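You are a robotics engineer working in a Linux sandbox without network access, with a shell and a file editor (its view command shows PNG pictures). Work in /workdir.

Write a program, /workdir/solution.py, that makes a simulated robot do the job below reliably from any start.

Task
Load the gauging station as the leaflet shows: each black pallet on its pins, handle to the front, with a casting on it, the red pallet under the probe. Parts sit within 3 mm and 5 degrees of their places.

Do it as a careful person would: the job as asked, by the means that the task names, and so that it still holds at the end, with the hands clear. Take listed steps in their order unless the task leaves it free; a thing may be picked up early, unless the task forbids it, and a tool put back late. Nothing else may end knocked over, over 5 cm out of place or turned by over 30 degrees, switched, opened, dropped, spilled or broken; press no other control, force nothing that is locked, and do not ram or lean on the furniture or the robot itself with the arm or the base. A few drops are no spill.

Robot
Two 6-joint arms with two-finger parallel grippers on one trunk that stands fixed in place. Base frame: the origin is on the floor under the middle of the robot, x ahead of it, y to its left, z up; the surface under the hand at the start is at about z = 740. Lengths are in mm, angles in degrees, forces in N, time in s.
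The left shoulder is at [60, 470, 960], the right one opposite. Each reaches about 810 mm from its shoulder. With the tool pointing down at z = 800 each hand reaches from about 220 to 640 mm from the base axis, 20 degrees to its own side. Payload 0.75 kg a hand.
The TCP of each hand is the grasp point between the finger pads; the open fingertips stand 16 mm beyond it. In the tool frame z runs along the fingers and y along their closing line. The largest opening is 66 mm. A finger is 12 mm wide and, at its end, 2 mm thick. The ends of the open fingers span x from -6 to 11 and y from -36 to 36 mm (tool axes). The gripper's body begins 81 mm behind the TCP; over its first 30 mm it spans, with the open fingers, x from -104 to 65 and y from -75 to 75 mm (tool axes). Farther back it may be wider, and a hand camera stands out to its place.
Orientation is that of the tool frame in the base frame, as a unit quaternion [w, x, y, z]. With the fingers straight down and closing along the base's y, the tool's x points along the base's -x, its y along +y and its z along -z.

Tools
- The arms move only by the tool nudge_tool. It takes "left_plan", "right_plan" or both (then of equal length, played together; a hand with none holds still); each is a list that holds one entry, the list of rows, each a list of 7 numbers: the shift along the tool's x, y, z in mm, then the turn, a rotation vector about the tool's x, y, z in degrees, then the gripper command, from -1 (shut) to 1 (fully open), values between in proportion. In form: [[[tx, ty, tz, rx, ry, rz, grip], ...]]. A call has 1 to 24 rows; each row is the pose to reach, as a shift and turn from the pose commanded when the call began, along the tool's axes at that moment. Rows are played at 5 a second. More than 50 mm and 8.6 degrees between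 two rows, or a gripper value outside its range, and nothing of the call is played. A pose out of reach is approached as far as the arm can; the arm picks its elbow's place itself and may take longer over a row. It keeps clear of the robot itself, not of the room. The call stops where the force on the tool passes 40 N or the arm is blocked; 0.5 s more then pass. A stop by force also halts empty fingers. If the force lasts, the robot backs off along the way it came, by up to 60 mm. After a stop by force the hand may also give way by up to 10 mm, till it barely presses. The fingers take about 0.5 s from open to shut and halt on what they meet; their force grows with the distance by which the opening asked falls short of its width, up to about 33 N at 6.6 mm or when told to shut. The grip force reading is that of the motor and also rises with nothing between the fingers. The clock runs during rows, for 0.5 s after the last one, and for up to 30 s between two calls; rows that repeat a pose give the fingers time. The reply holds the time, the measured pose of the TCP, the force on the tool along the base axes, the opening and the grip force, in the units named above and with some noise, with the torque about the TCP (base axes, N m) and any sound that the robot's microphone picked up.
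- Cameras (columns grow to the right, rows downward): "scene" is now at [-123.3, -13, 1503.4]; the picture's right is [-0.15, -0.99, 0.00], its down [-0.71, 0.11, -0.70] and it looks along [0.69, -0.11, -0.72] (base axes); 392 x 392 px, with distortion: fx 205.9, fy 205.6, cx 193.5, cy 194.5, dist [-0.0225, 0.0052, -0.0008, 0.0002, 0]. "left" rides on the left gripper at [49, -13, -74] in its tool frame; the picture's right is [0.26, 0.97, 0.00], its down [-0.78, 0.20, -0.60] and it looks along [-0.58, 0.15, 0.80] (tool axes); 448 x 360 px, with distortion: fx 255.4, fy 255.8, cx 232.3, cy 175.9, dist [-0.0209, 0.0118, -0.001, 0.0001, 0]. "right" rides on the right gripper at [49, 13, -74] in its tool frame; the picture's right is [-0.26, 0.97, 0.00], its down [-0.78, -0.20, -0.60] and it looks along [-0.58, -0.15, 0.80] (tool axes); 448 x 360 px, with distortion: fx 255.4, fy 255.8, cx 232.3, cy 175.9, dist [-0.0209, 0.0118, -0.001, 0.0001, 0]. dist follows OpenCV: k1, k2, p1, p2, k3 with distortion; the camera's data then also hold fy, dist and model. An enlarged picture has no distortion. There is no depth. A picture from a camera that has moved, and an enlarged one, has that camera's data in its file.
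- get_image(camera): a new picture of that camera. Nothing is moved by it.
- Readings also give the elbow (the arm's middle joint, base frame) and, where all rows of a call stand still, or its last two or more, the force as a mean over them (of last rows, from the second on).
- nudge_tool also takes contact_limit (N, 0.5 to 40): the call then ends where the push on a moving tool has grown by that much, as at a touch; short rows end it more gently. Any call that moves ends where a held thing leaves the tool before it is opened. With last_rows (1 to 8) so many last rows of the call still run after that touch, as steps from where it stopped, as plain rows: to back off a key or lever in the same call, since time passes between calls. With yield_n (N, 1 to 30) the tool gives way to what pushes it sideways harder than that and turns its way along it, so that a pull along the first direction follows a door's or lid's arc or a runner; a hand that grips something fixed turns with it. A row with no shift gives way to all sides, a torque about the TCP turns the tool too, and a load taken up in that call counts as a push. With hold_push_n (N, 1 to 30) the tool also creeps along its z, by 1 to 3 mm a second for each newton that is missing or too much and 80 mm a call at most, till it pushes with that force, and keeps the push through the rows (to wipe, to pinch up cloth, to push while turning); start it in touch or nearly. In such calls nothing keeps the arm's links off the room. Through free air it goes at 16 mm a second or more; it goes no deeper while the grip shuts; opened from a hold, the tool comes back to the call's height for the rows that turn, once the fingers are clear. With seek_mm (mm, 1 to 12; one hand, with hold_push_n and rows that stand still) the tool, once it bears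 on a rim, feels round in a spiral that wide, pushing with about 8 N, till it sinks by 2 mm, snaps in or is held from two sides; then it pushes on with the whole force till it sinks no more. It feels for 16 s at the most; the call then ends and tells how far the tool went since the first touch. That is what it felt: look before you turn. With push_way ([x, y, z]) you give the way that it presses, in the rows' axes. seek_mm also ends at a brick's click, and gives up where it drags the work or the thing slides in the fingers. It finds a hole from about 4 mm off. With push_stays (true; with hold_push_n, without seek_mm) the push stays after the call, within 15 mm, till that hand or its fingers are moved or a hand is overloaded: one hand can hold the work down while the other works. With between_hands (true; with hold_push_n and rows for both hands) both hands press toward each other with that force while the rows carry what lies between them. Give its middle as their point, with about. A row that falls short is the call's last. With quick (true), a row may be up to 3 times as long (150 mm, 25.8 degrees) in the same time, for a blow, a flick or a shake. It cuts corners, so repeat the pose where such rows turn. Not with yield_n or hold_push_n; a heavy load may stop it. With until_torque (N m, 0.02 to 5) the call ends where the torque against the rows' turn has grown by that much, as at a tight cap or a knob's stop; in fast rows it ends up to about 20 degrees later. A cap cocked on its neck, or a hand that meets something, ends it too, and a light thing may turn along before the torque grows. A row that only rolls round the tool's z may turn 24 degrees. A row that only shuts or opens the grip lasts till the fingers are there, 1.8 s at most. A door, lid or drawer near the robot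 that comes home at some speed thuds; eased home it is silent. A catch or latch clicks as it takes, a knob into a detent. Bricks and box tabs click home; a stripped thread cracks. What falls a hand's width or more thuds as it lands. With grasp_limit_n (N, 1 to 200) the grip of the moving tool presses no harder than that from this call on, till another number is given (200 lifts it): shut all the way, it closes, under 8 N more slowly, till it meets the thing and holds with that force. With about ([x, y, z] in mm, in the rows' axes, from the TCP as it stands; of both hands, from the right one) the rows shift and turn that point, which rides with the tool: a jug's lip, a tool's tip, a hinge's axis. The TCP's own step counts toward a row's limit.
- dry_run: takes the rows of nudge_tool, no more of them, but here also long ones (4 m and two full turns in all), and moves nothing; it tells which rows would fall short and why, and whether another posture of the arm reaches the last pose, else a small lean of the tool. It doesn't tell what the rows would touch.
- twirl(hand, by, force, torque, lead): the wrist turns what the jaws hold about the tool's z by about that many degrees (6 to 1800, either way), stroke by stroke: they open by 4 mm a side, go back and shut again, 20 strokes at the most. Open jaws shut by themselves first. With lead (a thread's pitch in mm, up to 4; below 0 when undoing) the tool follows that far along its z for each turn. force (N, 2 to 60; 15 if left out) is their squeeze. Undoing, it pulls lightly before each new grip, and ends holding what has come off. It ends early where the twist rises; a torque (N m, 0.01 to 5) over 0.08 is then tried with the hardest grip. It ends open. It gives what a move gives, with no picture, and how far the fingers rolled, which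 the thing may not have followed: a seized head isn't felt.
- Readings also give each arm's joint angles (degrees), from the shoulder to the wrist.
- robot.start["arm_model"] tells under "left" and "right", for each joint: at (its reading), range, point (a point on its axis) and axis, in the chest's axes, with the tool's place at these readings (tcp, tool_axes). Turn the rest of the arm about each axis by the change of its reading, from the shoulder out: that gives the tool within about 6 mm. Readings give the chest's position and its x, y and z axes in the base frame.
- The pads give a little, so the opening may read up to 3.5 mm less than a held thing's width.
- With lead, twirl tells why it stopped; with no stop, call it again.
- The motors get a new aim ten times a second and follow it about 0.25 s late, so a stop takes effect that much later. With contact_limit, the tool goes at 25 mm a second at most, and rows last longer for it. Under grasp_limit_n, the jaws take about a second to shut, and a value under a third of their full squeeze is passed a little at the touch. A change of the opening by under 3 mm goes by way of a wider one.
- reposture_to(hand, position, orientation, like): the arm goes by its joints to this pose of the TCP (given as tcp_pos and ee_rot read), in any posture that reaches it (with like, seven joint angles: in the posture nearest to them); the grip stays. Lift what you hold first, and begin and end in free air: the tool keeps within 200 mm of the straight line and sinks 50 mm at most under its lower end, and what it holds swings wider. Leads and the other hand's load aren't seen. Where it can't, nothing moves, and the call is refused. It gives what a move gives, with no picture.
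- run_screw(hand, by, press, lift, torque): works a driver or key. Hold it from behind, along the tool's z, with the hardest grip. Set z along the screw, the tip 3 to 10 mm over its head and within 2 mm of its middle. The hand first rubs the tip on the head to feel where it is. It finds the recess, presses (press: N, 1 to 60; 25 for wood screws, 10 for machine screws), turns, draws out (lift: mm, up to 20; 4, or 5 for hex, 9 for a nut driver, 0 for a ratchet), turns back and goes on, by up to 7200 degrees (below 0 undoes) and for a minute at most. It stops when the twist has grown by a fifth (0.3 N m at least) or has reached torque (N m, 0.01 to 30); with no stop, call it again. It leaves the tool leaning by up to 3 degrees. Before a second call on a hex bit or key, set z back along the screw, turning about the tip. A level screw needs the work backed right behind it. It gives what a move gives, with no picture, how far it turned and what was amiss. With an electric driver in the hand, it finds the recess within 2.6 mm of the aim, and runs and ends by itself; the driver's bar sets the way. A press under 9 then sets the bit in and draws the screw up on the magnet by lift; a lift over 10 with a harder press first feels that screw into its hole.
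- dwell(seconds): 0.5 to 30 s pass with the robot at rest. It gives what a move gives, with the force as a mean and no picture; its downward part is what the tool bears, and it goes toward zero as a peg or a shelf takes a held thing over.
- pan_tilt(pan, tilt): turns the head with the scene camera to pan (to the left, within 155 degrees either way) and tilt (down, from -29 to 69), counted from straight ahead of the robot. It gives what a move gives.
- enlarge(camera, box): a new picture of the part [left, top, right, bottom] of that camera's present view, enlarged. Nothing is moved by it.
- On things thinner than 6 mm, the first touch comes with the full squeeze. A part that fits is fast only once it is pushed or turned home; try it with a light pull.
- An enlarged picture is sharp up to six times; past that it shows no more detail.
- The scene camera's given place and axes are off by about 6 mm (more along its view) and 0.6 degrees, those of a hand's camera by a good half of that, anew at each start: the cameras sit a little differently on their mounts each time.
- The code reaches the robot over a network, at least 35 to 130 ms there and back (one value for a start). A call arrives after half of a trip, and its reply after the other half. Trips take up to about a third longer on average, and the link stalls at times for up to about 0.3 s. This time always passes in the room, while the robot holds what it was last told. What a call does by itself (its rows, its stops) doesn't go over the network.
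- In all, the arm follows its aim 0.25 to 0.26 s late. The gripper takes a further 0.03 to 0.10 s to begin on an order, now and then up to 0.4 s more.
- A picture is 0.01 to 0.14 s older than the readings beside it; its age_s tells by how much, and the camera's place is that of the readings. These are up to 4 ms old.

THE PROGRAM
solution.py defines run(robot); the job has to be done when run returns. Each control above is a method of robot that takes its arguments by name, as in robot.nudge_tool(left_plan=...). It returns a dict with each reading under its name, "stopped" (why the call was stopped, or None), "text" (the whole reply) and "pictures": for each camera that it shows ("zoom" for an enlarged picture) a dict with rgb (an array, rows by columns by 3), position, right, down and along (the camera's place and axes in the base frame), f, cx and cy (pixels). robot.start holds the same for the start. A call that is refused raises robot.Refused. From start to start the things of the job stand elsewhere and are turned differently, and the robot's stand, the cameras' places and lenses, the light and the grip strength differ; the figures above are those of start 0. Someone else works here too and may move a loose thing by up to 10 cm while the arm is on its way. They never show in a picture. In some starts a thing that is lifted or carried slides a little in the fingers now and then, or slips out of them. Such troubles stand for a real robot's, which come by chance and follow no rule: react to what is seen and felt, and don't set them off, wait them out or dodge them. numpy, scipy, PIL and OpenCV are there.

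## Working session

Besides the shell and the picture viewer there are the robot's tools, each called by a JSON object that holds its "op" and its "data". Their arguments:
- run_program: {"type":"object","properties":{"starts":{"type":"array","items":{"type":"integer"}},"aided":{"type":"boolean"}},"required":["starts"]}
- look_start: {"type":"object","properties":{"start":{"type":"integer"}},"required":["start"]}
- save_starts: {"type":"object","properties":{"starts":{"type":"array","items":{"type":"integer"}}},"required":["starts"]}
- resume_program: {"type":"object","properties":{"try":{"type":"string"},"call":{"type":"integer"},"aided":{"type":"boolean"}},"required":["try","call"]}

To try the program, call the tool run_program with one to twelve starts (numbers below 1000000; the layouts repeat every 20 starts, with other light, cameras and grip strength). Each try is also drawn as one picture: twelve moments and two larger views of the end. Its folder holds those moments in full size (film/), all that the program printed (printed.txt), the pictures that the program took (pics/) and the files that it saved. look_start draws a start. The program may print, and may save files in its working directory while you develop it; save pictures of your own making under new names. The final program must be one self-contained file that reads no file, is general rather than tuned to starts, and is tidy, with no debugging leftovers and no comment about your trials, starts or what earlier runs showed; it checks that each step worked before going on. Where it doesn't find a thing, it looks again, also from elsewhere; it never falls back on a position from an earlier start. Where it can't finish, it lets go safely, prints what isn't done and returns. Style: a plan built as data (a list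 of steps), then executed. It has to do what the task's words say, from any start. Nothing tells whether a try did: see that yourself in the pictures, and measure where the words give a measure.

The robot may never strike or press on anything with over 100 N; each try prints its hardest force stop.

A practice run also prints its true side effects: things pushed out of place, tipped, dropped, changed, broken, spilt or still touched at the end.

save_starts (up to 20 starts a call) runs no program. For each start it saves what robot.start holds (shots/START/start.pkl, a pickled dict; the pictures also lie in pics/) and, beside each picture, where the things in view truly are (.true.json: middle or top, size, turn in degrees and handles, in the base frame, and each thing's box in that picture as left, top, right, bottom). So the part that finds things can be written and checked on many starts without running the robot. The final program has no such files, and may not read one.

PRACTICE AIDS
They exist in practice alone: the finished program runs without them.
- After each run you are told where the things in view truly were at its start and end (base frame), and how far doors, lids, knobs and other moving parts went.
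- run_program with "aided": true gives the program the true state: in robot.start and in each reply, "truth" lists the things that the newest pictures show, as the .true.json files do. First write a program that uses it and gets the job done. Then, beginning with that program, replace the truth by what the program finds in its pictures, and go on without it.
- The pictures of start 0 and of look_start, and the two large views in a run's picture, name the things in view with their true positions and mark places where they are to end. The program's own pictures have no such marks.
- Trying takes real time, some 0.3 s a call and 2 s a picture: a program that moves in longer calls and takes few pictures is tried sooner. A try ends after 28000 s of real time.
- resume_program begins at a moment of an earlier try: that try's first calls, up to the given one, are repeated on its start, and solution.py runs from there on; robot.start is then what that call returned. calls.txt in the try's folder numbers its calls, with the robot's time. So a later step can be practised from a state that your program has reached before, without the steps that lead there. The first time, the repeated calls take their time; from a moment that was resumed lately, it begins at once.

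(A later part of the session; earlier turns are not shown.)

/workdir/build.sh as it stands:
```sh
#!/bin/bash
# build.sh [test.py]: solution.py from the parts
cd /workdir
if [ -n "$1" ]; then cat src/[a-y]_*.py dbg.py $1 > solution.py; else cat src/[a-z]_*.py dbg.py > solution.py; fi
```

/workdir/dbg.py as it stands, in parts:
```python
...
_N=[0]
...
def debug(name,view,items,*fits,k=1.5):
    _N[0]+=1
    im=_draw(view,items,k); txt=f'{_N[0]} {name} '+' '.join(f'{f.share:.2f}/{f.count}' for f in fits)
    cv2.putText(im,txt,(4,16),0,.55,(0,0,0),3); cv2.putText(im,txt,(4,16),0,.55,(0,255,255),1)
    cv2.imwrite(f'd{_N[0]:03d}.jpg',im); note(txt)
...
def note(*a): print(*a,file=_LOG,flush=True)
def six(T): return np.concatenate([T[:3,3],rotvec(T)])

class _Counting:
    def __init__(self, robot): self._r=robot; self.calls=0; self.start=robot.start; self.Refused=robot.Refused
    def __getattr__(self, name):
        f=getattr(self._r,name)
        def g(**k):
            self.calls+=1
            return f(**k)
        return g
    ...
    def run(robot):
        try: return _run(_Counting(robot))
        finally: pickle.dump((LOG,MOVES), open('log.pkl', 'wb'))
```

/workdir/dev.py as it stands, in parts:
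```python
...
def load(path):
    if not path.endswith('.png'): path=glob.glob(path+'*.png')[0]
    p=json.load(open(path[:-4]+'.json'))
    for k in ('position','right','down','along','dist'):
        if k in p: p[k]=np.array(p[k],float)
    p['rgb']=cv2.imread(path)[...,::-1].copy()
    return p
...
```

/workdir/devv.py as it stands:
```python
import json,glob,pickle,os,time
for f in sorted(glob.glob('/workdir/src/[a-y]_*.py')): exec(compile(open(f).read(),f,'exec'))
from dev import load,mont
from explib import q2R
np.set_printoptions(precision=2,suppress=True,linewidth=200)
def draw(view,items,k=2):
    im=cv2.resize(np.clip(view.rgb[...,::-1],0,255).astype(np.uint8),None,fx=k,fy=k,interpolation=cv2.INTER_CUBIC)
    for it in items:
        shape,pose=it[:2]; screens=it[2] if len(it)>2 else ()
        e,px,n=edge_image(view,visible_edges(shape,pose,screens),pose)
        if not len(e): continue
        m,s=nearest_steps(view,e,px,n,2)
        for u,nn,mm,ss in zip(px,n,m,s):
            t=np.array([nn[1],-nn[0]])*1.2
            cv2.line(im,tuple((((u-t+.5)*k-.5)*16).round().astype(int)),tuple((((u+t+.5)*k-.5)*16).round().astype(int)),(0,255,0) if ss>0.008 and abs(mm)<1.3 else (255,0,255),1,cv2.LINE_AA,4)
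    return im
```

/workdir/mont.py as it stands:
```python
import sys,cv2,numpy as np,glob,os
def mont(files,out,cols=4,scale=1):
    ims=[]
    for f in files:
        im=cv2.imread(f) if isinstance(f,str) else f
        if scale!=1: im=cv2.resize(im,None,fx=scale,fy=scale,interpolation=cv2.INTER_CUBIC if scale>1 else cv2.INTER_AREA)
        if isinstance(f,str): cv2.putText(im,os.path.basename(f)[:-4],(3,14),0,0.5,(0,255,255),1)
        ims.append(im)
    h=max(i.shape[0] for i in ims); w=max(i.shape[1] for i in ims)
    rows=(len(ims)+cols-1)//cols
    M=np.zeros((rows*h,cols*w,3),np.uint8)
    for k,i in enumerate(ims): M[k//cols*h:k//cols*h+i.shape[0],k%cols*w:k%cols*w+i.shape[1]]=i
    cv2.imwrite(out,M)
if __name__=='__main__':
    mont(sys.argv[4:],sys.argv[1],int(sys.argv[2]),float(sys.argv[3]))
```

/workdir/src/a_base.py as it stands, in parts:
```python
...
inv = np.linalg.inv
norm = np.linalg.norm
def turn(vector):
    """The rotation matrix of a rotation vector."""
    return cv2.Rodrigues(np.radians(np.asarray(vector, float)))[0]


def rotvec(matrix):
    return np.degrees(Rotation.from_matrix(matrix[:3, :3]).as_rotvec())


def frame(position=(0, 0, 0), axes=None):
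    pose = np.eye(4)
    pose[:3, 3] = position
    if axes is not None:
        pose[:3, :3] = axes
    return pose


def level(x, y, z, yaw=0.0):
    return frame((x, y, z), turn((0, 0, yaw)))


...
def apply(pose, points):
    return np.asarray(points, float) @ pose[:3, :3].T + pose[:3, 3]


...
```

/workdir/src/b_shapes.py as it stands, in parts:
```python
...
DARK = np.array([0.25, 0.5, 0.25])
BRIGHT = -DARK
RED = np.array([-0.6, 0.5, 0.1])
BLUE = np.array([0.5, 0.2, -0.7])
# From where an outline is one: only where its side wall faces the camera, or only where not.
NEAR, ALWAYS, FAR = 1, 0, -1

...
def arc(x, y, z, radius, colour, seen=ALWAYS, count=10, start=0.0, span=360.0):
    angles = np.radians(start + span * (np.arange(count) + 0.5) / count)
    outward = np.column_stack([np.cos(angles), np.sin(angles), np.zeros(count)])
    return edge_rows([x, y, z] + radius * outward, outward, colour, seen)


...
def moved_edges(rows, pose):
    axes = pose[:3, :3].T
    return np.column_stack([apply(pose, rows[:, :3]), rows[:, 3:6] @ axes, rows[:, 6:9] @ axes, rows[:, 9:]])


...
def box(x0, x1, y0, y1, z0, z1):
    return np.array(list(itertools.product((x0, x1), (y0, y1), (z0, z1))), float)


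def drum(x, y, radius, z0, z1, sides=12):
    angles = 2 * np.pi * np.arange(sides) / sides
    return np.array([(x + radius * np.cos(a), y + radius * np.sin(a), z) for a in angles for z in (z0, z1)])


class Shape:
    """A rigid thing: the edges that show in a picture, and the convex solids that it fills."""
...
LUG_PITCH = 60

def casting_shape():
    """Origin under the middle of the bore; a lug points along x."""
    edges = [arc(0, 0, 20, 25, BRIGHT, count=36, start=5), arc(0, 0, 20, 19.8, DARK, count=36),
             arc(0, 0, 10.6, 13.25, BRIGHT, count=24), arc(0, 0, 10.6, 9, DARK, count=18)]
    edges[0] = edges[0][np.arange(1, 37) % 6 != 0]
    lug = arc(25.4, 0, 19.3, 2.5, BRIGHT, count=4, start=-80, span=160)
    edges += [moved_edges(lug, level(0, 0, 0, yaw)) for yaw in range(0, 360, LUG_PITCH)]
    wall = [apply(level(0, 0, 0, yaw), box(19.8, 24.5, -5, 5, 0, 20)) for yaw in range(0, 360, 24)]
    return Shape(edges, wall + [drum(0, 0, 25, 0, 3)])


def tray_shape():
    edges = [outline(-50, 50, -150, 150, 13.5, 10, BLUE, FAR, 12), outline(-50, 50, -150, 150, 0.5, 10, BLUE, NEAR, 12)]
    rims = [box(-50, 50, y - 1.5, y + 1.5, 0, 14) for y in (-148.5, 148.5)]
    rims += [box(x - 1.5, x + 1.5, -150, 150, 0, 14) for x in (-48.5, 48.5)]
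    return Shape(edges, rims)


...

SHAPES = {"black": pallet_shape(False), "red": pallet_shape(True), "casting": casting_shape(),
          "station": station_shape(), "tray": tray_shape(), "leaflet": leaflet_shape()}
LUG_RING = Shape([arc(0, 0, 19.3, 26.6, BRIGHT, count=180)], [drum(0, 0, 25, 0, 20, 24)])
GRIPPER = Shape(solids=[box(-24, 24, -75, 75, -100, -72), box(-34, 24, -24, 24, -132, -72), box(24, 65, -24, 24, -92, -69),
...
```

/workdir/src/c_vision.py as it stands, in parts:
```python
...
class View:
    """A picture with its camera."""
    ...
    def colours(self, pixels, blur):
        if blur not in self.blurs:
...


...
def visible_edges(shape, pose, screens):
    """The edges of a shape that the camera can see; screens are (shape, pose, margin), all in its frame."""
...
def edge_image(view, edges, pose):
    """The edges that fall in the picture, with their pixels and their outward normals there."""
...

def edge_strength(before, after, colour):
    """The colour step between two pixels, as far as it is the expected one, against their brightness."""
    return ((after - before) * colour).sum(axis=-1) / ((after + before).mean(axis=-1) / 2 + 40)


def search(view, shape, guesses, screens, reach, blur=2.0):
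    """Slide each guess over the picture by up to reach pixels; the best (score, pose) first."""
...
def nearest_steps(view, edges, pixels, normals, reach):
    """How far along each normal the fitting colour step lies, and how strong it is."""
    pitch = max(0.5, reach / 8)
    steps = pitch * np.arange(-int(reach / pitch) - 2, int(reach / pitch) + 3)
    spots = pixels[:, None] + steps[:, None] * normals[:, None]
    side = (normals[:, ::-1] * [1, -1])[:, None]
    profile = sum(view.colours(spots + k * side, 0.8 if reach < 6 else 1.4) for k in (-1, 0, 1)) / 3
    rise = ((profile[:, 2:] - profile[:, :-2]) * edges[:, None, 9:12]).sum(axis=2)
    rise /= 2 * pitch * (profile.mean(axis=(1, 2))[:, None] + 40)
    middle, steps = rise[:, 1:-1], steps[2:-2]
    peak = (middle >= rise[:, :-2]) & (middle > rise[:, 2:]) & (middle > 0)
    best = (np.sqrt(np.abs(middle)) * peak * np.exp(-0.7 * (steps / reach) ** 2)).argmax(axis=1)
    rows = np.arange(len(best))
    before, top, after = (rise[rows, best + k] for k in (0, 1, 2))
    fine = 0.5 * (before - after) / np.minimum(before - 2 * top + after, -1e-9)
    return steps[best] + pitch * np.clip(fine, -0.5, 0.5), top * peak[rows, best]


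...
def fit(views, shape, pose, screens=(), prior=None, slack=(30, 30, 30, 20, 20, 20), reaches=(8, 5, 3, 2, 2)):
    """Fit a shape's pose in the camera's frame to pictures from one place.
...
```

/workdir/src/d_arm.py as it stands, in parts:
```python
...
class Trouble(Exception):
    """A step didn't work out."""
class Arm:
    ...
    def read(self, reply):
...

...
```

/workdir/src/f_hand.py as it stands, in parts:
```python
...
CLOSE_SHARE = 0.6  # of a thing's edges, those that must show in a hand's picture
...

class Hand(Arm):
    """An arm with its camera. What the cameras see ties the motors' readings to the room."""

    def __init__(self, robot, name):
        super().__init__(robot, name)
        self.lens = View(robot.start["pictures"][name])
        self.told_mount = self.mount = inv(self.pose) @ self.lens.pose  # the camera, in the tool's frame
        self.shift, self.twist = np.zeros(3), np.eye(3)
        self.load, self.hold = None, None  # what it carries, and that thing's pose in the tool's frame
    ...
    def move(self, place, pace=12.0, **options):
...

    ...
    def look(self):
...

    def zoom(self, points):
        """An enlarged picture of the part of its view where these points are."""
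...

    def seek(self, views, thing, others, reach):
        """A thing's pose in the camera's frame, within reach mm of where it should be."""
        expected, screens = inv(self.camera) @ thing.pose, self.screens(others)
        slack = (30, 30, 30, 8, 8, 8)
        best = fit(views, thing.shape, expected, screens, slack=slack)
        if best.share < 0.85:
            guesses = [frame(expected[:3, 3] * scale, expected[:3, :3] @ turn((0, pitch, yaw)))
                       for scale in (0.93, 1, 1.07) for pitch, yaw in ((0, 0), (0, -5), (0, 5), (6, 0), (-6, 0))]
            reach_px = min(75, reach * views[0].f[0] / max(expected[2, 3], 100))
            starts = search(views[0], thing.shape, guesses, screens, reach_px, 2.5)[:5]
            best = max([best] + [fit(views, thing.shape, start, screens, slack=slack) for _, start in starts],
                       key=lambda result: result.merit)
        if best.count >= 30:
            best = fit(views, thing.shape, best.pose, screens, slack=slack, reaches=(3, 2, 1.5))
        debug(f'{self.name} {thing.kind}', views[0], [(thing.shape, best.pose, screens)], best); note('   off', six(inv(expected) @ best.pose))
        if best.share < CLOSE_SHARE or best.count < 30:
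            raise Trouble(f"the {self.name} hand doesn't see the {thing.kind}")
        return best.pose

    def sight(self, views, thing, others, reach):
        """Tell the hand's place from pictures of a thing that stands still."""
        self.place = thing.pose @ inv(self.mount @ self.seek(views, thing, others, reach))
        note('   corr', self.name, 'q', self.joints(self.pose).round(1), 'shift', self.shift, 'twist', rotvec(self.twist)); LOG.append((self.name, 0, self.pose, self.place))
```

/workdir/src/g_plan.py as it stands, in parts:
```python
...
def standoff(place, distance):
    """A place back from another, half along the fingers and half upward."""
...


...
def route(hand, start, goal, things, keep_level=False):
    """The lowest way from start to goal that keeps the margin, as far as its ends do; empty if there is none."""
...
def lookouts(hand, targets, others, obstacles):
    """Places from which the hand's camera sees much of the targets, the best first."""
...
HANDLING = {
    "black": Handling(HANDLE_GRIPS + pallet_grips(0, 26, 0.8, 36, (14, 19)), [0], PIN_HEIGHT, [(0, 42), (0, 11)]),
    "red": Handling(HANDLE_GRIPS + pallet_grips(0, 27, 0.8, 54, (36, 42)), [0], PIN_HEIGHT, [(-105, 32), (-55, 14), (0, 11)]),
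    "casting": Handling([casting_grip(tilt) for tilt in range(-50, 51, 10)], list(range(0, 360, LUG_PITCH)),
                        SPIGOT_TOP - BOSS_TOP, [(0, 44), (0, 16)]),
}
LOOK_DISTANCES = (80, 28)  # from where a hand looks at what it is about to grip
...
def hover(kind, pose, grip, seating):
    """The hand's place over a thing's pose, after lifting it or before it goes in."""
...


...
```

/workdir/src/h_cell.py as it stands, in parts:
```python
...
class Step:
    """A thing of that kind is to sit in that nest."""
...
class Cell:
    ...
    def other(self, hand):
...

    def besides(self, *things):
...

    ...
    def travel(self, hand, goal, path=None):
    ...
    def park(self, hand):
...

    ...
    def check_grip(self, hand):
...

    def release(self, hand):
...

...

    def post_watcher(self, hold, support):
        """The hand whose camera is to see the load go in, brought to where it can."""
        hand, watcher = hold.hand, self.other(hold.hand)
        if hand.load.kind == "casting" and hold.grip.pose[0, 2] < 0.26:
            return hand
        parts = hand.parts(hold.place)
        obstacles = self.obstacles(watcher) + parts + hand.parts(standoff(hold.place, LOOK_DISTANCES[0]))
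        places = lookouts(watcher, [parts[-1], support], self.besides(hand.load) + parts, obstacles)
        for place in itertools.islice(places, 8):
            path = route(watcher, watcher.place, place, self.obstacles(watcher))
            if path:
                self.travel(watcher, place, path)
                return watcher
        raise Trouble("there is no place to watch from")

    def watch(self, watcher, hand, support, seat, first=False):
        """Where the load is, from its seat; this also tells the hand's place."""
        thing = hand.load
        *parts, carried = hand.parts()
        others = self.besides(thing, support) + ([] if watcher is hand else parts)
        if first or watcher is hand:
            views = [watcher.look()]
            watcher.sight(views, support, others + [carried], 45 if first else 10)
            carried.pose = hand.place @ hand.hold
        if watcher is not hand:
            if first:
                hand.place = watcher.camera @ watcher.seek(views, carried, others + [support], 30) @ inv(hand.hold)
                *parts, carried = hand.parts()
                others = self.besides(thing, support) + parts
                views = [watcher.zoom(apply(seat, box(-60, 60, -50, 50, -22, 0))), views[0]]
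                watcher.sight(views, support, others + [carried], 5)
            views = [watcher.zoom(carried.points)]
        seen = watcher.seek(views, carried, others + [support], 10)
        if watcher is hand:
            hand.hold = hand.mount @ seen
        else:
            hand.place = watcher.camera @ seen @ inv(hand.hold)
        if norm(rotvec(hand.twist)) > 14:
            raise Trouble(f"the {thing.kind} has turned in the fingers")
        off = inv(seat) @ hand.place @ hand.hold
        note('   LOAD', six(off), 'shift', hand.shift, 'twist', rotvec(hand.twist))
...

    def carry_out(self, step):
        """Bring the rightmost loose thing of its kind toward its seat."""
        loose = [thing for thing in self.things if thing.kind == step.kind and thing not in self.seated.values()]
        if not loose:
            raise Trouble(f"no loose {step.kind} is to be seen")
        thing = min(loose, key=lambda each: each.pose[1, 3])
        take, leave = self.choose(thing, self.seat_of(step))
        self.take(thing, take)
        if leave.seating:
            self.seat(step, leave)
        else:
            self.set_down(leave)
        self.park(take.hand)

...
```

```bash
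cd /workdir && ls runs/036_start6/pics/*.png | tail -4; python3 mont.py /tmp/m.png 4 0.9 $(ls runs/036_start6/pics/*.png | tail -4)
```

```text
runs/036_start6/pics/231_zoom.png
runs/036_start6/pics/232_zoom.png
runs/036_start6/pics/233_right.png
runs/036_start6/pics/234_zoom.png
```

View /tmp/m.png

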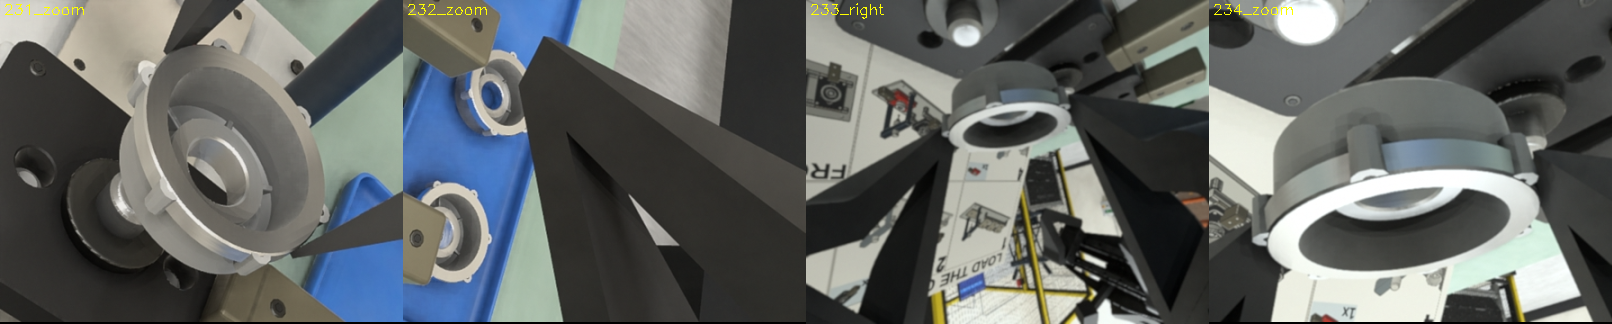

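```bash
cd /workdir && python3 - <<'EOF'
s=open('src/b_shapes.py').read()
s=s.replace('''BLUE = np.array([0.5, 0.2, -0.7])
''','''BLUE = np.array([0.5, 0.2, -0.7])
EITHER = np.zeros(3)  # brighter or darker, as the metal happens to shine
''')
open('src/b_shapes.py','w').write(s)
s=open('src/c_vision.py').read()
s=s.replace('''def edge_strength(before, after, colour):
    """The colour step between two pixels, as far as it is the expected one, against their brightness."""
    return ((after - before) * colour).sum(axis=-1) / ((after + before).mean(axis=-1) / 2 + 40)
''','''def step_size(change, colour):
    """A change of colour, as far as it is the expected one."""
    return np.where(colour.any(axis=-1), (change * colour).sum(axis=-1), np.abs(change @ DARK))


def edge_strength(before, after, colour):
    """The colour step between two pixels, against their brightness."""
    return step_size(after - before, colour) / ((after + before).mean(axis=-1) / 2 + 40)
''')
s=s.replace("rise = ((profile[:, 2:] - profile[:, :-2]) * edges[:, None, 9:12]).sum(axis=2)","rise = step_size(profile[:, 2:] - profile[:, :-2], edges[:, None, 9:12])")
open('src/c_vision.py','w').write(s)
EOF
cat > g11.py <<'EOF'
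from devv import *
def model(r_wall=23.4,z_fl=15.5,z0=0.3):
    edges=[arc(0,0,20,25,EITHER,count=36,start=5),arc(0,0,20,19.8,EITHER,count=36),arc(0,0,10.6,13.25,EITHER,count=24),arc(0,0,10.6,9,EITHER,count=18),
      arc(0,0,z0,r_wall,EITHER,NEAR,count=36),arc(0,0,z_fl,25,EITHER,NEAR,count=36,start=5)]
    for k in (0,5): edges[k]=edges[k][np.arange(1,37)%6!=0]
    lug = arc(25.4, 0, 19.3, 2.5, EITHER, count=4, start=-80, span=160)
    edges += [moved_edges(lug, level(0, 0, 0, yaw)) for yaw in range(0, 360, LUG_PITCH)]
    wall = [apply(level(0, 0, 0, yaw), box(19.8, 23, -5, 5, 0, 20)) for yaw in range(0, 360, 24)]
    return Shape(edges, wall + [drum(0, 0, 23, 0, 3)])
S=model()
ims=[]
for pic,yaw in(('231',121),('234',121),('232',None)):
    v=View(load(f'runs/036_start6/pics/{pic}_zoom.png'))
    gs=[inv(v.pose)@level(*( (554,-3,865) if yaw else (404,54,744)),y) for y in ([yaw] if yaw else [13])]
    gs=[frame(g[:3,3]*s,g[:3,:3]@turn((0,0,d))) for g in gs for s in(.9,.95,1,1.05,1.1) for d in (-5,0,5)]
    r=search(v,S,gs,[],110,4)
    f=max([fit([v],S,p,slack=(30,30,30,8,8,8),reaches=(12,8,5,3,2,2)) for _,p in r[:6]],key=lambda f:f.share)
    print(pic,f.share,f.count,(v.pose@f.pose)[:3,3],rotvec(v.pose@f.pose))
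    ims.append(draw(v,[(S,f.pose)],1.5))
cv2.imwrite('/tmp/m.png',np.hstack([cv2.resize(i,(int(i.shape[1]*500/i.shape[0]),500)) for i in ims]))
EOF
python3 g11.py
```

```text
231 0.7697368421052632 117 [556.55   4.85 864.36] [  1.1   -4.41 120.51]
234 0.7153284671532847 98 [551.55  -4.46 867.34] [  1.95  -2.1  116.87]
232 0.41935483870967744 65 [392.74  64.68 722.23] [ 5.47 -4.6  10.72]
```

View /tmp/m.png

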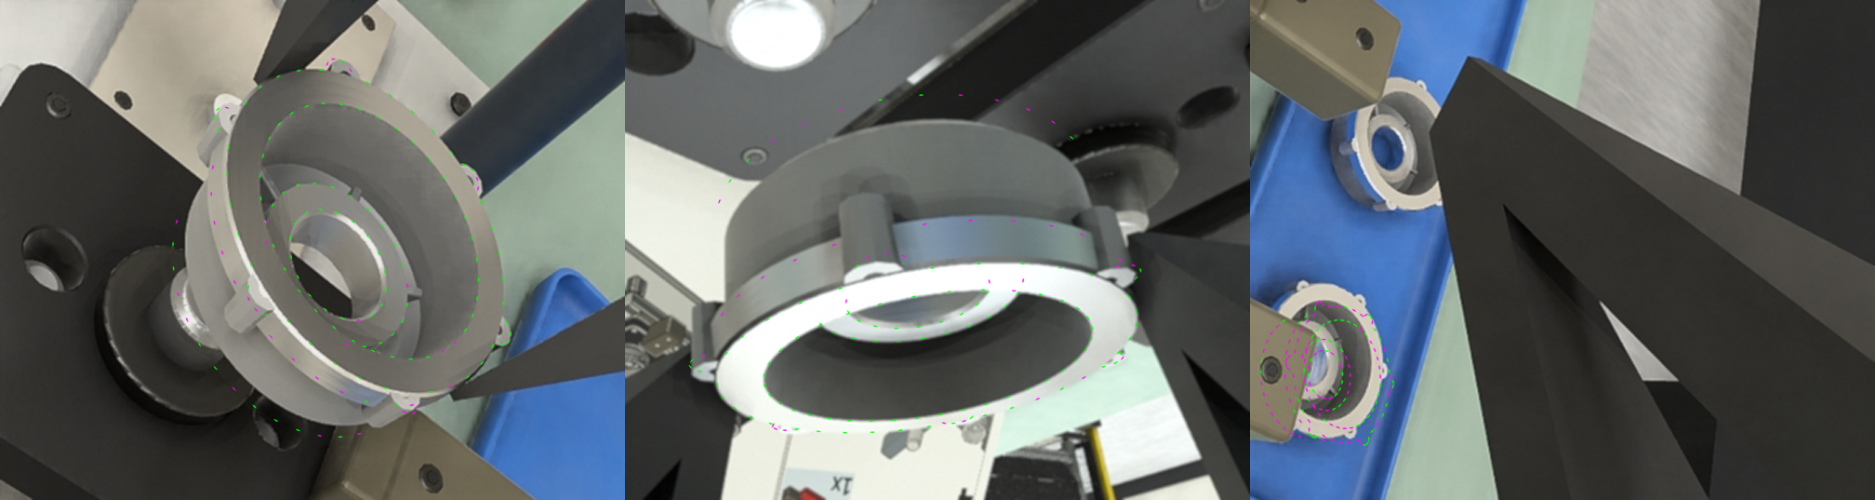

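```bash
cd /workdir && cat >> g11.py <<'EOF'
def strength(v,pose,rows):
    sh=Shape([rows],[box(-1,1,-1,1,500,501)]); e,px,n=edge_image(v,visible_edges(sh,pose,[]),pose)
    return np.tanh(edge_strength(v.colours((px-n)[None],.8),v.colours((px+n)[None],.8),e[:,9:12])/.1).mean()
base=Shape([S.edges[S.edges[:,12]==0]],[h.points for h in S.hulls])
fs=[]
for pic in('231','234'):
    v=View(load(f'runs/036_start6/pics/{pic}_zoom.png')); g=inv(v.pose)@level(554,-3,865,121)
    gs=[frame(g[:3,3]*s,g[:3,:3]@turn((0,0,d))) for s in(.9,.95,1,1.05,1.1) for d in (-5,0,5)]
    f=max([fit([v],base,p,slack=(30,30,30,8,8,8),reaches=(12,8,5,3,2,2)) for _,p in search(v,base,gs,[],110,4)[:6]],key=lambda f:f.share); fs.append((v,f.pose)); print(f.share)
for zs,rs in((np.arange(-1,6,.25),np.arange(20,24.6,.25)),(np.arange(13,17,.25),np.arange(24.5,25.6,.25))):
    res=sorted([(sum(s:=[strength(v,p,arc(0,0,z,r,EITHER,NEAR,count=72)) for v,p in fs]),z,r,np.round(s,2)) for z in zs for r in rs],key=lambda t:-t[0])[:4]; print(res)
EOF
python3 g11.py | sed 's/np.float64//g' | tail -4
```

```text
0.8503937007874016
0.8407079646017699
[((1.7272970271727919), (2.5), (22.25), array([0.86, 0.86])), ((1.678120455582703), (2.25), (22.25), array([0.84, 0.84])), ((1.672273746494937), (2.75), (22.5), array([0.87, 0.8 ])), ((1.6627689519077515), (2.5), (22.5), array([0.83, 0.83]))]
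[((1.4730242915821858), (15.0), (25.25), array([0.73, 0.75])), ((1.4661536517507665), (15.25), (25.5), array([0.7 , 0.77])), ((1.3430827444373925), (14.75), (25.0), array([0.67, 0.68])), ((1.3368875248561172), (15.25), (25.25), array([0.62, 0.71]))]
```

```bash
cd /workdir && python3 - <<'EOF'
s=open('src/b_shapes.py').read()
a=s.index('def casting_shape'); b=s.index('def tray_shape')
s=s[:a]+'''def casting_shape(close):
    """Origin under the middle of the bore; a lug points along x. From close by, its shine depends on the view."""
    bright, dark = (EITHER, EITHER) if close else (BRIGHT, DARK)
    between_lugs = np.arange(1, 37) % 6 != 0
    edges = [arc(0, 0, 20, 25, bright, count=36, start=5)[between_lugs], arc(0, 0, 20, 19.8, dark, count=36),
             arc(0, 0, 10.6, 13.25, bright, count=24), arc(0, 0, 10.6, 9, dark, count=18)]
    if close:
        edges += [arc(0, 0, 2.5, 22.25, EITHER, NEAR, count=36), arc(0, 0, 15, 25.25, EITHER, NEAR, 36, 5)[between_lugs]]
    lug = arc(25.4, 0, 19.3, 2.5, bright, count=4, start=-80, span=160)
    edges += [moved_edges(lug, level(0, 0, 0, yaw)) for yaw in range(0, 360, LUG_PITCH)]
    wall = [(x, y, z) for x, z in ((19, 0), (22, 0), (25, 20), (19, 20)) for y in (-5, 5)]
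    return Shape(edges, [apply(level(0, 0, 0, yaw), wall) for yaw in range(0, 360, 24)] + [drum(0, 0, 22, 0, 3)])


'''+s[b:]
s=s.replace('"casting": casting_shape(),','"casting": casting_shape(False),')
s=s.replace('LUG_RING =','CLOSE_SHAPES = dict(SHAPES, casting=casting_shape(True))\nLUG_RING =')
open('src/b_shapes.py','w').write(s)
s=open('src/f_hand.py').read()
a=s.index('    def seek('); b=s.index('    def sight(')
s=s[:a]+'''    def seek(self, views, thing, others, reach):
        """A thing's pose in the camera's frame, within reach mm of where it should be."""
        shape, expected, screens = CLOSE_SHAPES[thing.kind], inv(self.camera) @ thing.pose, self.screens(others)
        best = locate(views, shape, expected, screens, reach)
        debug(f'{self.name} {thing.kind}', views[0], [(shape, best.pose, screens)], best); note('   off', six(inv(expected) @ best.pose)); keep_seek(views, thing.kind, expected, screens, reach, best)
        if best.share < CLOSE_SHARE or best.count < 30:
            raise Trouble(f"the {self.name} hand doesn't see the {thing.kind}")
        return best.pose

'''+s[b:]
s=s.replace('''class Hand(Arm):''','''def locate(views, shape, expected, screens, reach):
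    """The best fit of a shape within reach mm of an expected pose, in the camera's frame."""
    slack = (30, 30, 30, 8, 8, 8)
    best = fit(views, shape, expected, screens, slack=slack)
    if best.share < 0.85:
        guesses = [frame(expected[:3, 3] * scale, expected[:3, :3] @ turn((0, pitch, yaw)))
                   for scale in (0.93, 1, 1.07) for pitch, yaw in ((0, 0), (0, -5), (0, 5), (6, 0), (-6, 0))]
        reach_px = min(75, reach * views[0].f[0] / max(expected[2, 3], 100))
        starts = search(views[0], shape, guesses, screens, reach_px, 2.5)[:5]
        best = max([best] + [fit(views, shape, start, screens, slack=slack) for _, start in starts],
                   key=lambda result: result.merit)
    if best.count >= 30:
        best = fit(views, shape, best.pose, screens, slack=slack, reaches=(3, 2, 1.5))
    return best


class Hand(Arm):''')
open('src/f_hand.py','w').write(s)

s=open('src/h_cell.py').read()
a=s.index('    def post_watcher('); b=s.index('    def carry_out(')
s=s[:a]+'''    def post_watcher(self, hold, support):
        """Bring the other hand to where its camera sees the load go in."""
        hand, watcher = hold.hand, self.other(hold.hand)
        parts = hand.parts(hold.place)
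        obstacles = self.obstacles(watcher) + parts + hand.parts(standoff(hold.place, LOOK_DISTANCES[0]))
        places = lookouts(watcher, [parts[-1], support], self.besides(hand.load) + parts, obstacles)
        for place in itertools.islice(places, 8):
            path = route(watcher, watcher.place, place, self.obstacles(watcher))
            if path:
                return self.travel(watcher, place, path)
        raise Trouble("there is no place to watch from")

    def tie(self, hand, support, seat):
        """Tell the watching hand's place from the support, and the carrying hand's roughly from its load."""
        watcher = self.other(hand)
        others, view = self.besides(hand.load, support), watcher.look()
        watcher.sight([view], support, others + hand.parts(), 45)
        self.watch(hand, view, 30)
        close = watcher.zoom(apply(seat, box(-60, 60, -50, 50, -22, 0)))
        watcher.sight([close, view], support, others + hand.parts(), 5)

    def watch(self, hand, view=None, reach=10):
        """Tell a hand's place from where the other one sees its load."""
        watcher, (*parts, carried) = self.other(hand), hand.parts()
        views = [view or watcher.zoom(carried.points)]
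        hand.place = watcher.camera @ watcher.seek(views, carried, self.besides(hand.load) + parts, reach) @ inv(hand.hold)
        if norm(rotvec(hand.twist)) > 14:
            raise Trouble(f"the {carried.kind} has turned in the fingers")

    def seat(self, step, hold):
        hand, watcher, handling, seat = hold.hand, self.other(hold.hand), HANDLING[step.kind], hold.pose
        thing = hand.load
        support = self.seated[Step("black", step.nest)] if step.kind == "casting" else self.station
        self.travel(hand, hover(step.kind, seat, hold.grip, True))
        self.post_watcher(hold, support)
        self.tie(hand, support, seat)
        self.watch(hand)

        def bring(x, z, pace=6, **options):
            hand.move(seat @ frame((x, 0, z)) @ inv(hand.hold), pace, **options)
            self.check_grip(hand)
            self.watch(hand)
            off = inv(seat) @ hand.place @ hand.hold
            note('   LOAD', six(off), 'shift', hand.shift, 'twist', rotvec(hand.twist))
            return off

        for x, z in handling.approach:
            off = bring(x, z)
        for _ in range(10):
            if off[2, 3] < handling.entry - 4:
                break
            if norm(off[:2, 3]) < 1.3 and norm(rotvec(off)) < 2 and off[2, 3] > handling.entry + 1:
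                off = bring(0, -1, 3, free=False)
            else:
                off = bring(0, handling.approach[-1][1], 4)
        else:
            raise Trouble(f"the {step.kind} doesn't go in")
        self.release(hand)
        thing.pose = seat
        off = inv(seat) @ watcher.camera @ watcher.seek([watcher.zoom(thing.points)], thing, self.besides(thing) + hand.parts(), 10)
        note('   FINAL', six(off))
        self.seated[step] = thing
        self.park(watcher)

'''+s[b:]
open('src/h_cell.py','w').write(s)
s=open('dbg.py').read()
s=s.replace("class _Counting:","""SEEKS=[]; _SH={}
def keep_seek(views,kind,expected,screens,reach,best):
    for sh,_,_ in screens: _SH[id(sh)]=[h.points for h in sh.hulls]
    SEEKS.append(dict(n=_N[0],views=[(v.pose[:3,3],v.f,v.centre) for v in views],kind=kind,expected=expected,screens=[(id(s),p,m) for s,p,m in screens],reach=reach,pose=best.pose,share=best.share,count=best.count))
class _Counting:""")
s=s.replace("finally: pickle.dump((LOG,MOVES), open('log.pkl', 'wb'))","finally: pickle.dump((LOG,MOVES), open('log.pkl', 'wb')); pickle.dump((SEEKS,_SH), open('seeks.pkl', 'wb'))")
open('dbg.py','w').write(s)
EOF
./build.sh
```

```text
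(no output)
```

{"op": "run_program", "data": {"starts": [33,26,20]}}

```text
start 33: the program ran to its end; ended at 591 s after 271 calls; force stops 0; side effects: none; picture: runs/037_start33/film.png
truly, at the start (base frame, mm): small pallet middle [264.0, 312.0, 757.0], turned -161.0 degrees; small casting middle [272.0, 76.0, 754.0], turned -69.0 degrees; small pallet middle [409.0, 340.0, 757.0], turned 13.0 degrees; small casting middle [275.0, -19.0, 754.0], turned -52.0 degrees; small pallet middle [279.0, -334.0, 757.0], turned 10.0 degrees; small casting middle [287.0, -113.0, 754.0], turned -35.0 degrees; small master pallet middle [448.0, -413.0, 759.0], turned -106.0 degrees; casting tray middle [275.0, -19.0, 747.0], turned -86.0 degrees
truly, at the end (base frame, mm): small pallet middle [436.0, 35.0, 819.0], turned -90.0 degrees; small casting middle [272.0, 76.0, 754.0], turned -68.0 degrees; small pallet middle [436.0, 135.0, 819.0], turned -90.0 degrees; small casting middle [275.0, -19.0, 754.0], turned -51.0 degrees; small pallet middle [436.0, -65.0, 819.0], turned -91.0 degrees; small casting middle [289.0, -110.0, 754.0], turned -41.0 degrees; small master pallet middle [448.0, -413.0, 759.0], turned -106.0 degrees
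The left arm was stopped: stopped in row 23 (left hand): the held thing left the tool; the commanded pose is now the measured one
a black pallet in the left nest the black isn't in the fingers
a casting in the right nest the left hand doesn't see the casting
a casting in the right nest the casting has turned in the fingers
3 seated 549 72

start 26: the program ran to its end; ended at 741 s after 347 calls; force stops 0; side effects: none; picture: runs/037_start26/film.png
truly, at the start (base frame, mm): small pallet middle [353.0, 290.0, 757.0], turned -167.0 degrees; small casting middle [404.0, 54.0, 754.0], turned -77.0 degrees; small pallet middle [518.0, 412.0, 757.0], turned 163.0 degrees; small casting middle [394.0, -41.0, 754.0], turned -60.0 degrees; small pallet middle [363.0, -331.0, 757.0], turned 19.0 degrees; small casting middle [391.0, -136.0, 754.0], turned -43.0 degrees; small master pallet middle [528.0, -348.0, 759.0], turned -11.0 degrees; casting tray middle [394.0, -41.0, 747.0], turned -94.0 degrees
truly, at the end (base frame, mm): small pallet middle [536.0, 85.0, 819.0], turned -90.0 degrees; small casting middle [404.0, 54.0, 754.0], turned -77.0 degrees; small pallet middle [536.0, 185.0, 819.0], turned -90.0 degrees; small casting middle [394.0, -41.0, 754.0], turned -60.0 degrees; small pallet middle [536.0, -15.0, 819.0], turned -90.0 degrees; small casting middle [408.0, -130.0, 754.0], turned -44.0 degrees; small master pallet middle [528.0, -348.0, 759.0], turned -11.0 degrees
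a black pallet in the middle nest the black doesn't go in
a casting in the right nest the casting has turned in the fingers
a casting in the right nest the left hand doesn't see the casting
3 seated 684 89

start 20: the program ran to its end; ended at 810 s after 370 calls; force stops 0; side effects: none; picture: runs/037_start20/film.png
truly, at the start (base frame, mm): small pallet middle [343.0, 215.0, 757.0], turned 179.0 degrees; small casting middle [399.0, -23.0, 754.0], turned -115.0 degrees; small pallet middle [577.0, 264.0, 757.0], turned 145.0 degrees; small casting middle [379.0, -119.0, 754.0], turned -56.0 degrees; small pallet middle [376.0, -473.0, 757.0], turned 34.0 degrees; small casting middle [383.0, -214.0, 754.0], turned -39.0 degrees; small master pallet middle [560.0, -468.0, 759.0], turned 88.0 degrees; casting tray middle [380.0, -119.0, 747.0], turned -90.0 degrees
truly, at the end (base frame, mm): small pallet middle [536.0, -65.0, 819.0], turned -89.0 degrees; small casting middle [399.0, -23.0, 754.0], turned -115.0 degrees; small pallet middle [536.0, 35.0, 819.0], turned -90.0 degrees; small casting middle [380.0, -119.0, 754.0], turned -56.0 degrees; small pallet middle [536.0, -165.0, 819.0], turned -90.0 degrees; small casting middle [385.0, -208.0, 754.0], turned -43.0 degrees; small master pallet middle [560.0, -468.0, 759.0], turned 88.0 degrees
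a black pallet in the right nest the black doesn't go in
a casting in the right nest the left hand doesn't see the casting
a casting in the right nest the casting has turned in the fingers
3 seated 693 77
```

```bash
cd /workdir; for r in 037_start33 037_start26 037_start20; do echo $r; awk '/a casting in/{c++} c>=1' runs/$r/dbg.txt | grep -e '^[0-9]* \(left\|right\) ' -e '  off' -e LOAD -e TROUB -e ^move| sed 's/ \+/ /g' | paste -sd' ' | sed 's/\(move\|TROUBLE\)/\n\1/g' | cut -c1-900; done
```

```text
037_start33

move casting right 1.01 grip z [ 0.17 0. -0.98] at 1.0 seat 40 right casting 0.93/139  off [-3.38 -7.33 8.11 0.43 0.63 -2.07] 41 right casting 0.93/140  off [ 0.29 -0.78 -2.32 -0.33 0.09 0.02] 42 left black 0.80/122  off [ -2.07 4.7 -11.06 -2.73 2.81 2.13] 43 left casting 0.95/122  off [-9.84 3.25 9.55 -0.24 -0.48 0.72] 44 left black 0.88/260  off [ 0.14 -0.31 0.08 0.1 -0.11 0.18] 45 left casting 0.87/107  off [-1.35 0.91 0.89 0.11 0.06 -0.62] 46 left casting 0.90/118  off [-1.29 -0.05 -1.96 -0.07 0.17 2.83]  LOAD [-1.32 -0.72 42.46 -0.32 0.22 2.94] shift [-10.34 12.5 2.62] twist [-0.34 -0.95 4.98] 47 left casting 0.90/112  off [-0.82 0.33 1.22 0.42 3.05 -2.86]  LOAD [-0.64 0.19 20.47 0.65 2.82 -2.97] shift [-9.8 12.58 3.78] twist [0.2 2.11 2.14] 48 left casting 0.88/111  off [-0.14 0. 0.3 -0.16 0.82 -0.09]  LOAD [-0.49 0.46 20.91 0.12 0.53 -0.23] shift [-9.57 12.65 4.07] twist [0.06 2.9
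TROUBLE the left hand doesn't see the casting 
move casting right 1.01 grip z [ 0.17 0. -0.98] at 1.0 seat 51 right casting 0.89/134  off [-2.31 -7.48 9.38 -0.25 0.87 -6.61] 52 right casting 0.89/134  off [-0.16 -1.08 -2.05 0.2 0.05 -0.04] 53 left black 0.85/132  off [ -3.09 5.04 -10.83 -2.39 2.91 2.25] 54 left casting 0.86/102  off [-8.61 5.35 12.71 -0.69 -0.05 -3.67] 55 left black 0.85/257  off [ 0.53 -0.8 -0.35 -0.26 -0.14 0.12] 56 left casting 0.88/115  off [-0.56 0.07 0.58 0.23 -0.06 -0.85] 57 left casting 0.92/121  off [-1.12 -0.73 -2.04 -0.31 0.18 2.38]  LOAD [-1.73 -0.37 39.64 -0.33 0.06 2.17] shift [-9.43 12.84 3.9 ] twist [-0.85 -0.88 4.51] 58 left casting 0.88/109  off [-1.5 -0.07 1.66 0.67 4.28 -2.61]  LOAD [ 0.1 0.86 20.68 1.01 4.01 -2.44] shift [-9.02 12.39 5.44] twist [-0.03 3.41 1.95] 59 left casting 0.89/111  off [ 0.07 0.29 0.21 -0.16 1.47 -0.19]  LOAD [ 1.23 1.25 20.99 0.33 1.1 -0.24] shift [-8.29 12.74 5.64] twist
TROUBLE the casting has turned in the fingers
037_start26

move casting right 0.41 grip z [ 0.64 0. -0.77] at -5.0 seat 58 right casting 0.92/100  off [-9.72 6.58 4.26 2.49 0.08 0.13] 59 right casting 0.80/116  off [-0.46 -0.21 -2.71 -0.15 0.34 -1.16] 60 left black 0.82/95  off [ -4.29 0.1 -14.52 1.64 -1.26 -2.46] 61 left casting 0.91/131  off [14.64 11.74 7.39 1.66 -3.18 0.97] 62 left black 0.80/214  off [-0.1 0.01 0.3 0.4 0.05 0.02] 63 left casting 0.87/132  off [-0.37 -0.19 -0.73 -0.83 1.2 -0.12] 64 left casting 0.83/122  off [ 0.34 1.05 -1.96 0.12 0.15 0.02]  LOAD [ 0.26 0.19 44.86 -0.04 0.07 0.21] shift [ 5.17 13.36 2.9 ] twist [-0.31 -0.02 1.89] 65 left casting 0.87/135  off [ 0.36 0.05 1.38 0.1 -0.59 -0.08]  LOAD [ 2.16 0.05 22.19 -0.04 -1.01 0.05] shift [ 5.19 13.45 4.23] twist [ 0.25 -0.24 1.81] 66 left casting 0.87/134  off [ 0.06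 -0.18 0.43 -0.06 -1.11 -0.09]  LOAD [ 3.13 -0.82 22.19 -0.15 -1.76 -0.17] shift [ 5.11 13.01 4.56] twist [
TROUBLE the casting has turned in the fingers 
move casting right 0.41 grip z [ 0.64 0. -0.77] at -5.0 seat 72 right casting 0.89/106  off [-8.08 8.62 3.32 2.49 -0.34 -2.19] 73 right casting 0.84/121  off [-0.12 -0.39 -2.38 -0.26 1.13 0.49] 74 left black 0.82/94  off [ -4.13 0.03 -14.74 1.71 -1.01 -2.65] 75 left casting 0.86/127  off [16.07 10.81 6.72 1.04 -2.65 -1.04] 76 left black 0.82/215  off [-0.01 0.17 0.52 0.29 -0.16 0.22] 77 left casting 0.88/134  off [-0.45 -0.14 -0.89 -0.5 1.32 -0.58] 78 left casting 0.87/126  off [ 0.36 1.68 -2.73 0.26 0.07 0.54]  LOAD [ 0.52 -0.04 45.37 -0.12 -0.18 0.67] shift [ 3.86 12.68 2.19] twist [-0.9 -0.17 0.57] 79 left casting 0.86/133  off [ 0.47 0.01 1.76 0.01 -0.42 -0.39]  LOAD [ 2.53 -0.61 22.17 0.1 -1. -0.5 ] shift [ 3.96 12.94 3.91] twist [-0.53 -0.37 0.18] 80 left casting 0.88/137  off [ 0.12 -0. -0.4 -0.07 -0.11 -0.64]  LOAD [ 1.73 -0.83 22.24 -0.43 -0.72 -0.38] shift [ 3.92 13.05 3.5 ] tw
TROUBLE the left hand doesn't see the casting
037_start20

move casting right 0.88 grip z [-0.17 0. -0.98] at 4.0 seat 68 right casting 0.99/131  off [ 3.23 10.97 5.92 -0.52 -1.56 -1.97] 69 right casting 0.95/126  off [-1.86 1.06 -1.88 0.28 0.13 -0.29] 70 left black 0.83/111  off [ 0.61 6.75 -8.37 1. 1.4 0.79] 71 left casting 0.89/105  off [ 8.93 -2.98 10.45 1. 0.86 -13.41] 72 left black 0.86/229  off [ 0.32 0.28 -0.08 0.02 0.03 0.29] 73 left casting 0.84/114  off [ 2.49 -0.8 1.75 0.08 -0.1 4.75] 74 left casting 0.87/103  off [ 2.05 -0.29 -1.99 0.45 -0.45 6.13]  LOAD [ 0.94 -0.37 41.25 0.54 -0.36 6.01] shift [-13.01 17.92 5.78] twist [-2.08 -1.71 -0.25] 75 left casting 0.60/68  off [ 3.08 0.55 0.59 -1.04 -6.14 2.84] 
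TROUBLE the left hand doesn't see the casting 
move casting right 0.88 grip z [-0.17 0. -0.98] at 4.0 seat 77 right casting 1.00/132  off [ 3.46 9.99 6.04 -0.72 -1.81 -3.91] 78 right casting 0.90/119  off [-1.61 1.1 -1.39 0.53 0.45 -0.24] 79 left black 0.85/111  off [ 1.01 6.02 -8.52 0.66 1.43 0.87] 80 left casting 0.93/114  off [10.53 -3.36 9.59 1.41 0.72 -7.86] 81 left black 0.86/226  off [-0. 0.78 0.13 0.34 0.02 0.25] 82 left casting 0.89/115  off [ 1.81 -1.32 0.91 -0.09 -0.15 3.73] 83 left casting 0.91/105  off [ 1.13 -0.68 -0.32 0.24 -0.28 -0.1 ]  LOAD [ 1.77 -0.83 44.35 0.26 -0.42 0.02] shift [-13.12 17.8 5.18] twist [-2.07 -1.55 -0.05] 84 left casting 0.67/71  off [-7.72 5.77 -7.73 1.26 -7.56 -0.1 ]  LOAD [-11.37 5.87 11.86 0.94 -6.95 -0.1 ] shift [-2. 12.67 -2.1 ] twist [-3.35 6.01 0.04] 85 left casting 0.88/93  off [10.45 -8.3 10.13 -3.35 -4.32 2.44]  LOAD [12.74 -8.3 26.44 -3.24 -4.56 2.21] shift [-10.48 19.39 8.26] twist [
TROUBLE the casting has turned in the fingers
```

```bash
cd /workdir && grep -A3 -e '^4[5-9] left' -e '^50 ' runs/037_start33/dbg.txt | grep -v '^--' | cut -c1-120 | tail -12; python3 mont.py /tmp/m.png 3 0.75 runs/037_start33/d04{6,7,9}.jpg runs/037_start26/d06{4,5,8}.jpg
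```

```text
   LOAD [-0.64  0.19 20.47  0.65  2.82 -2.97] shift [-9.8  12.58  3.78] twist [0.2  2.11 2.14]
48 left casting 0.88/111
   off [-0.14  0.    0.3  -0.16  0.82 -0.09]
   LOAD [-0.49  0.46 20.91  0.12  0.53 -0.23] shift [-9.57 12.65  4.07] twist [0.06 2.93 2.04]
49 left casting 0.42/59
   off [-17.81   5.46   8.14  -2.31   1.6    3.65]
TROUBLE the left hand doesn't see the casting
check station 0.97 104 0.9 0.4
50 survey 
===== a casting in the right nest 444 call 220
move casting right 1.01 grip z [ 0.17  0.   -0.98] at 1.0 seat
51 right casting 0.89/134
```

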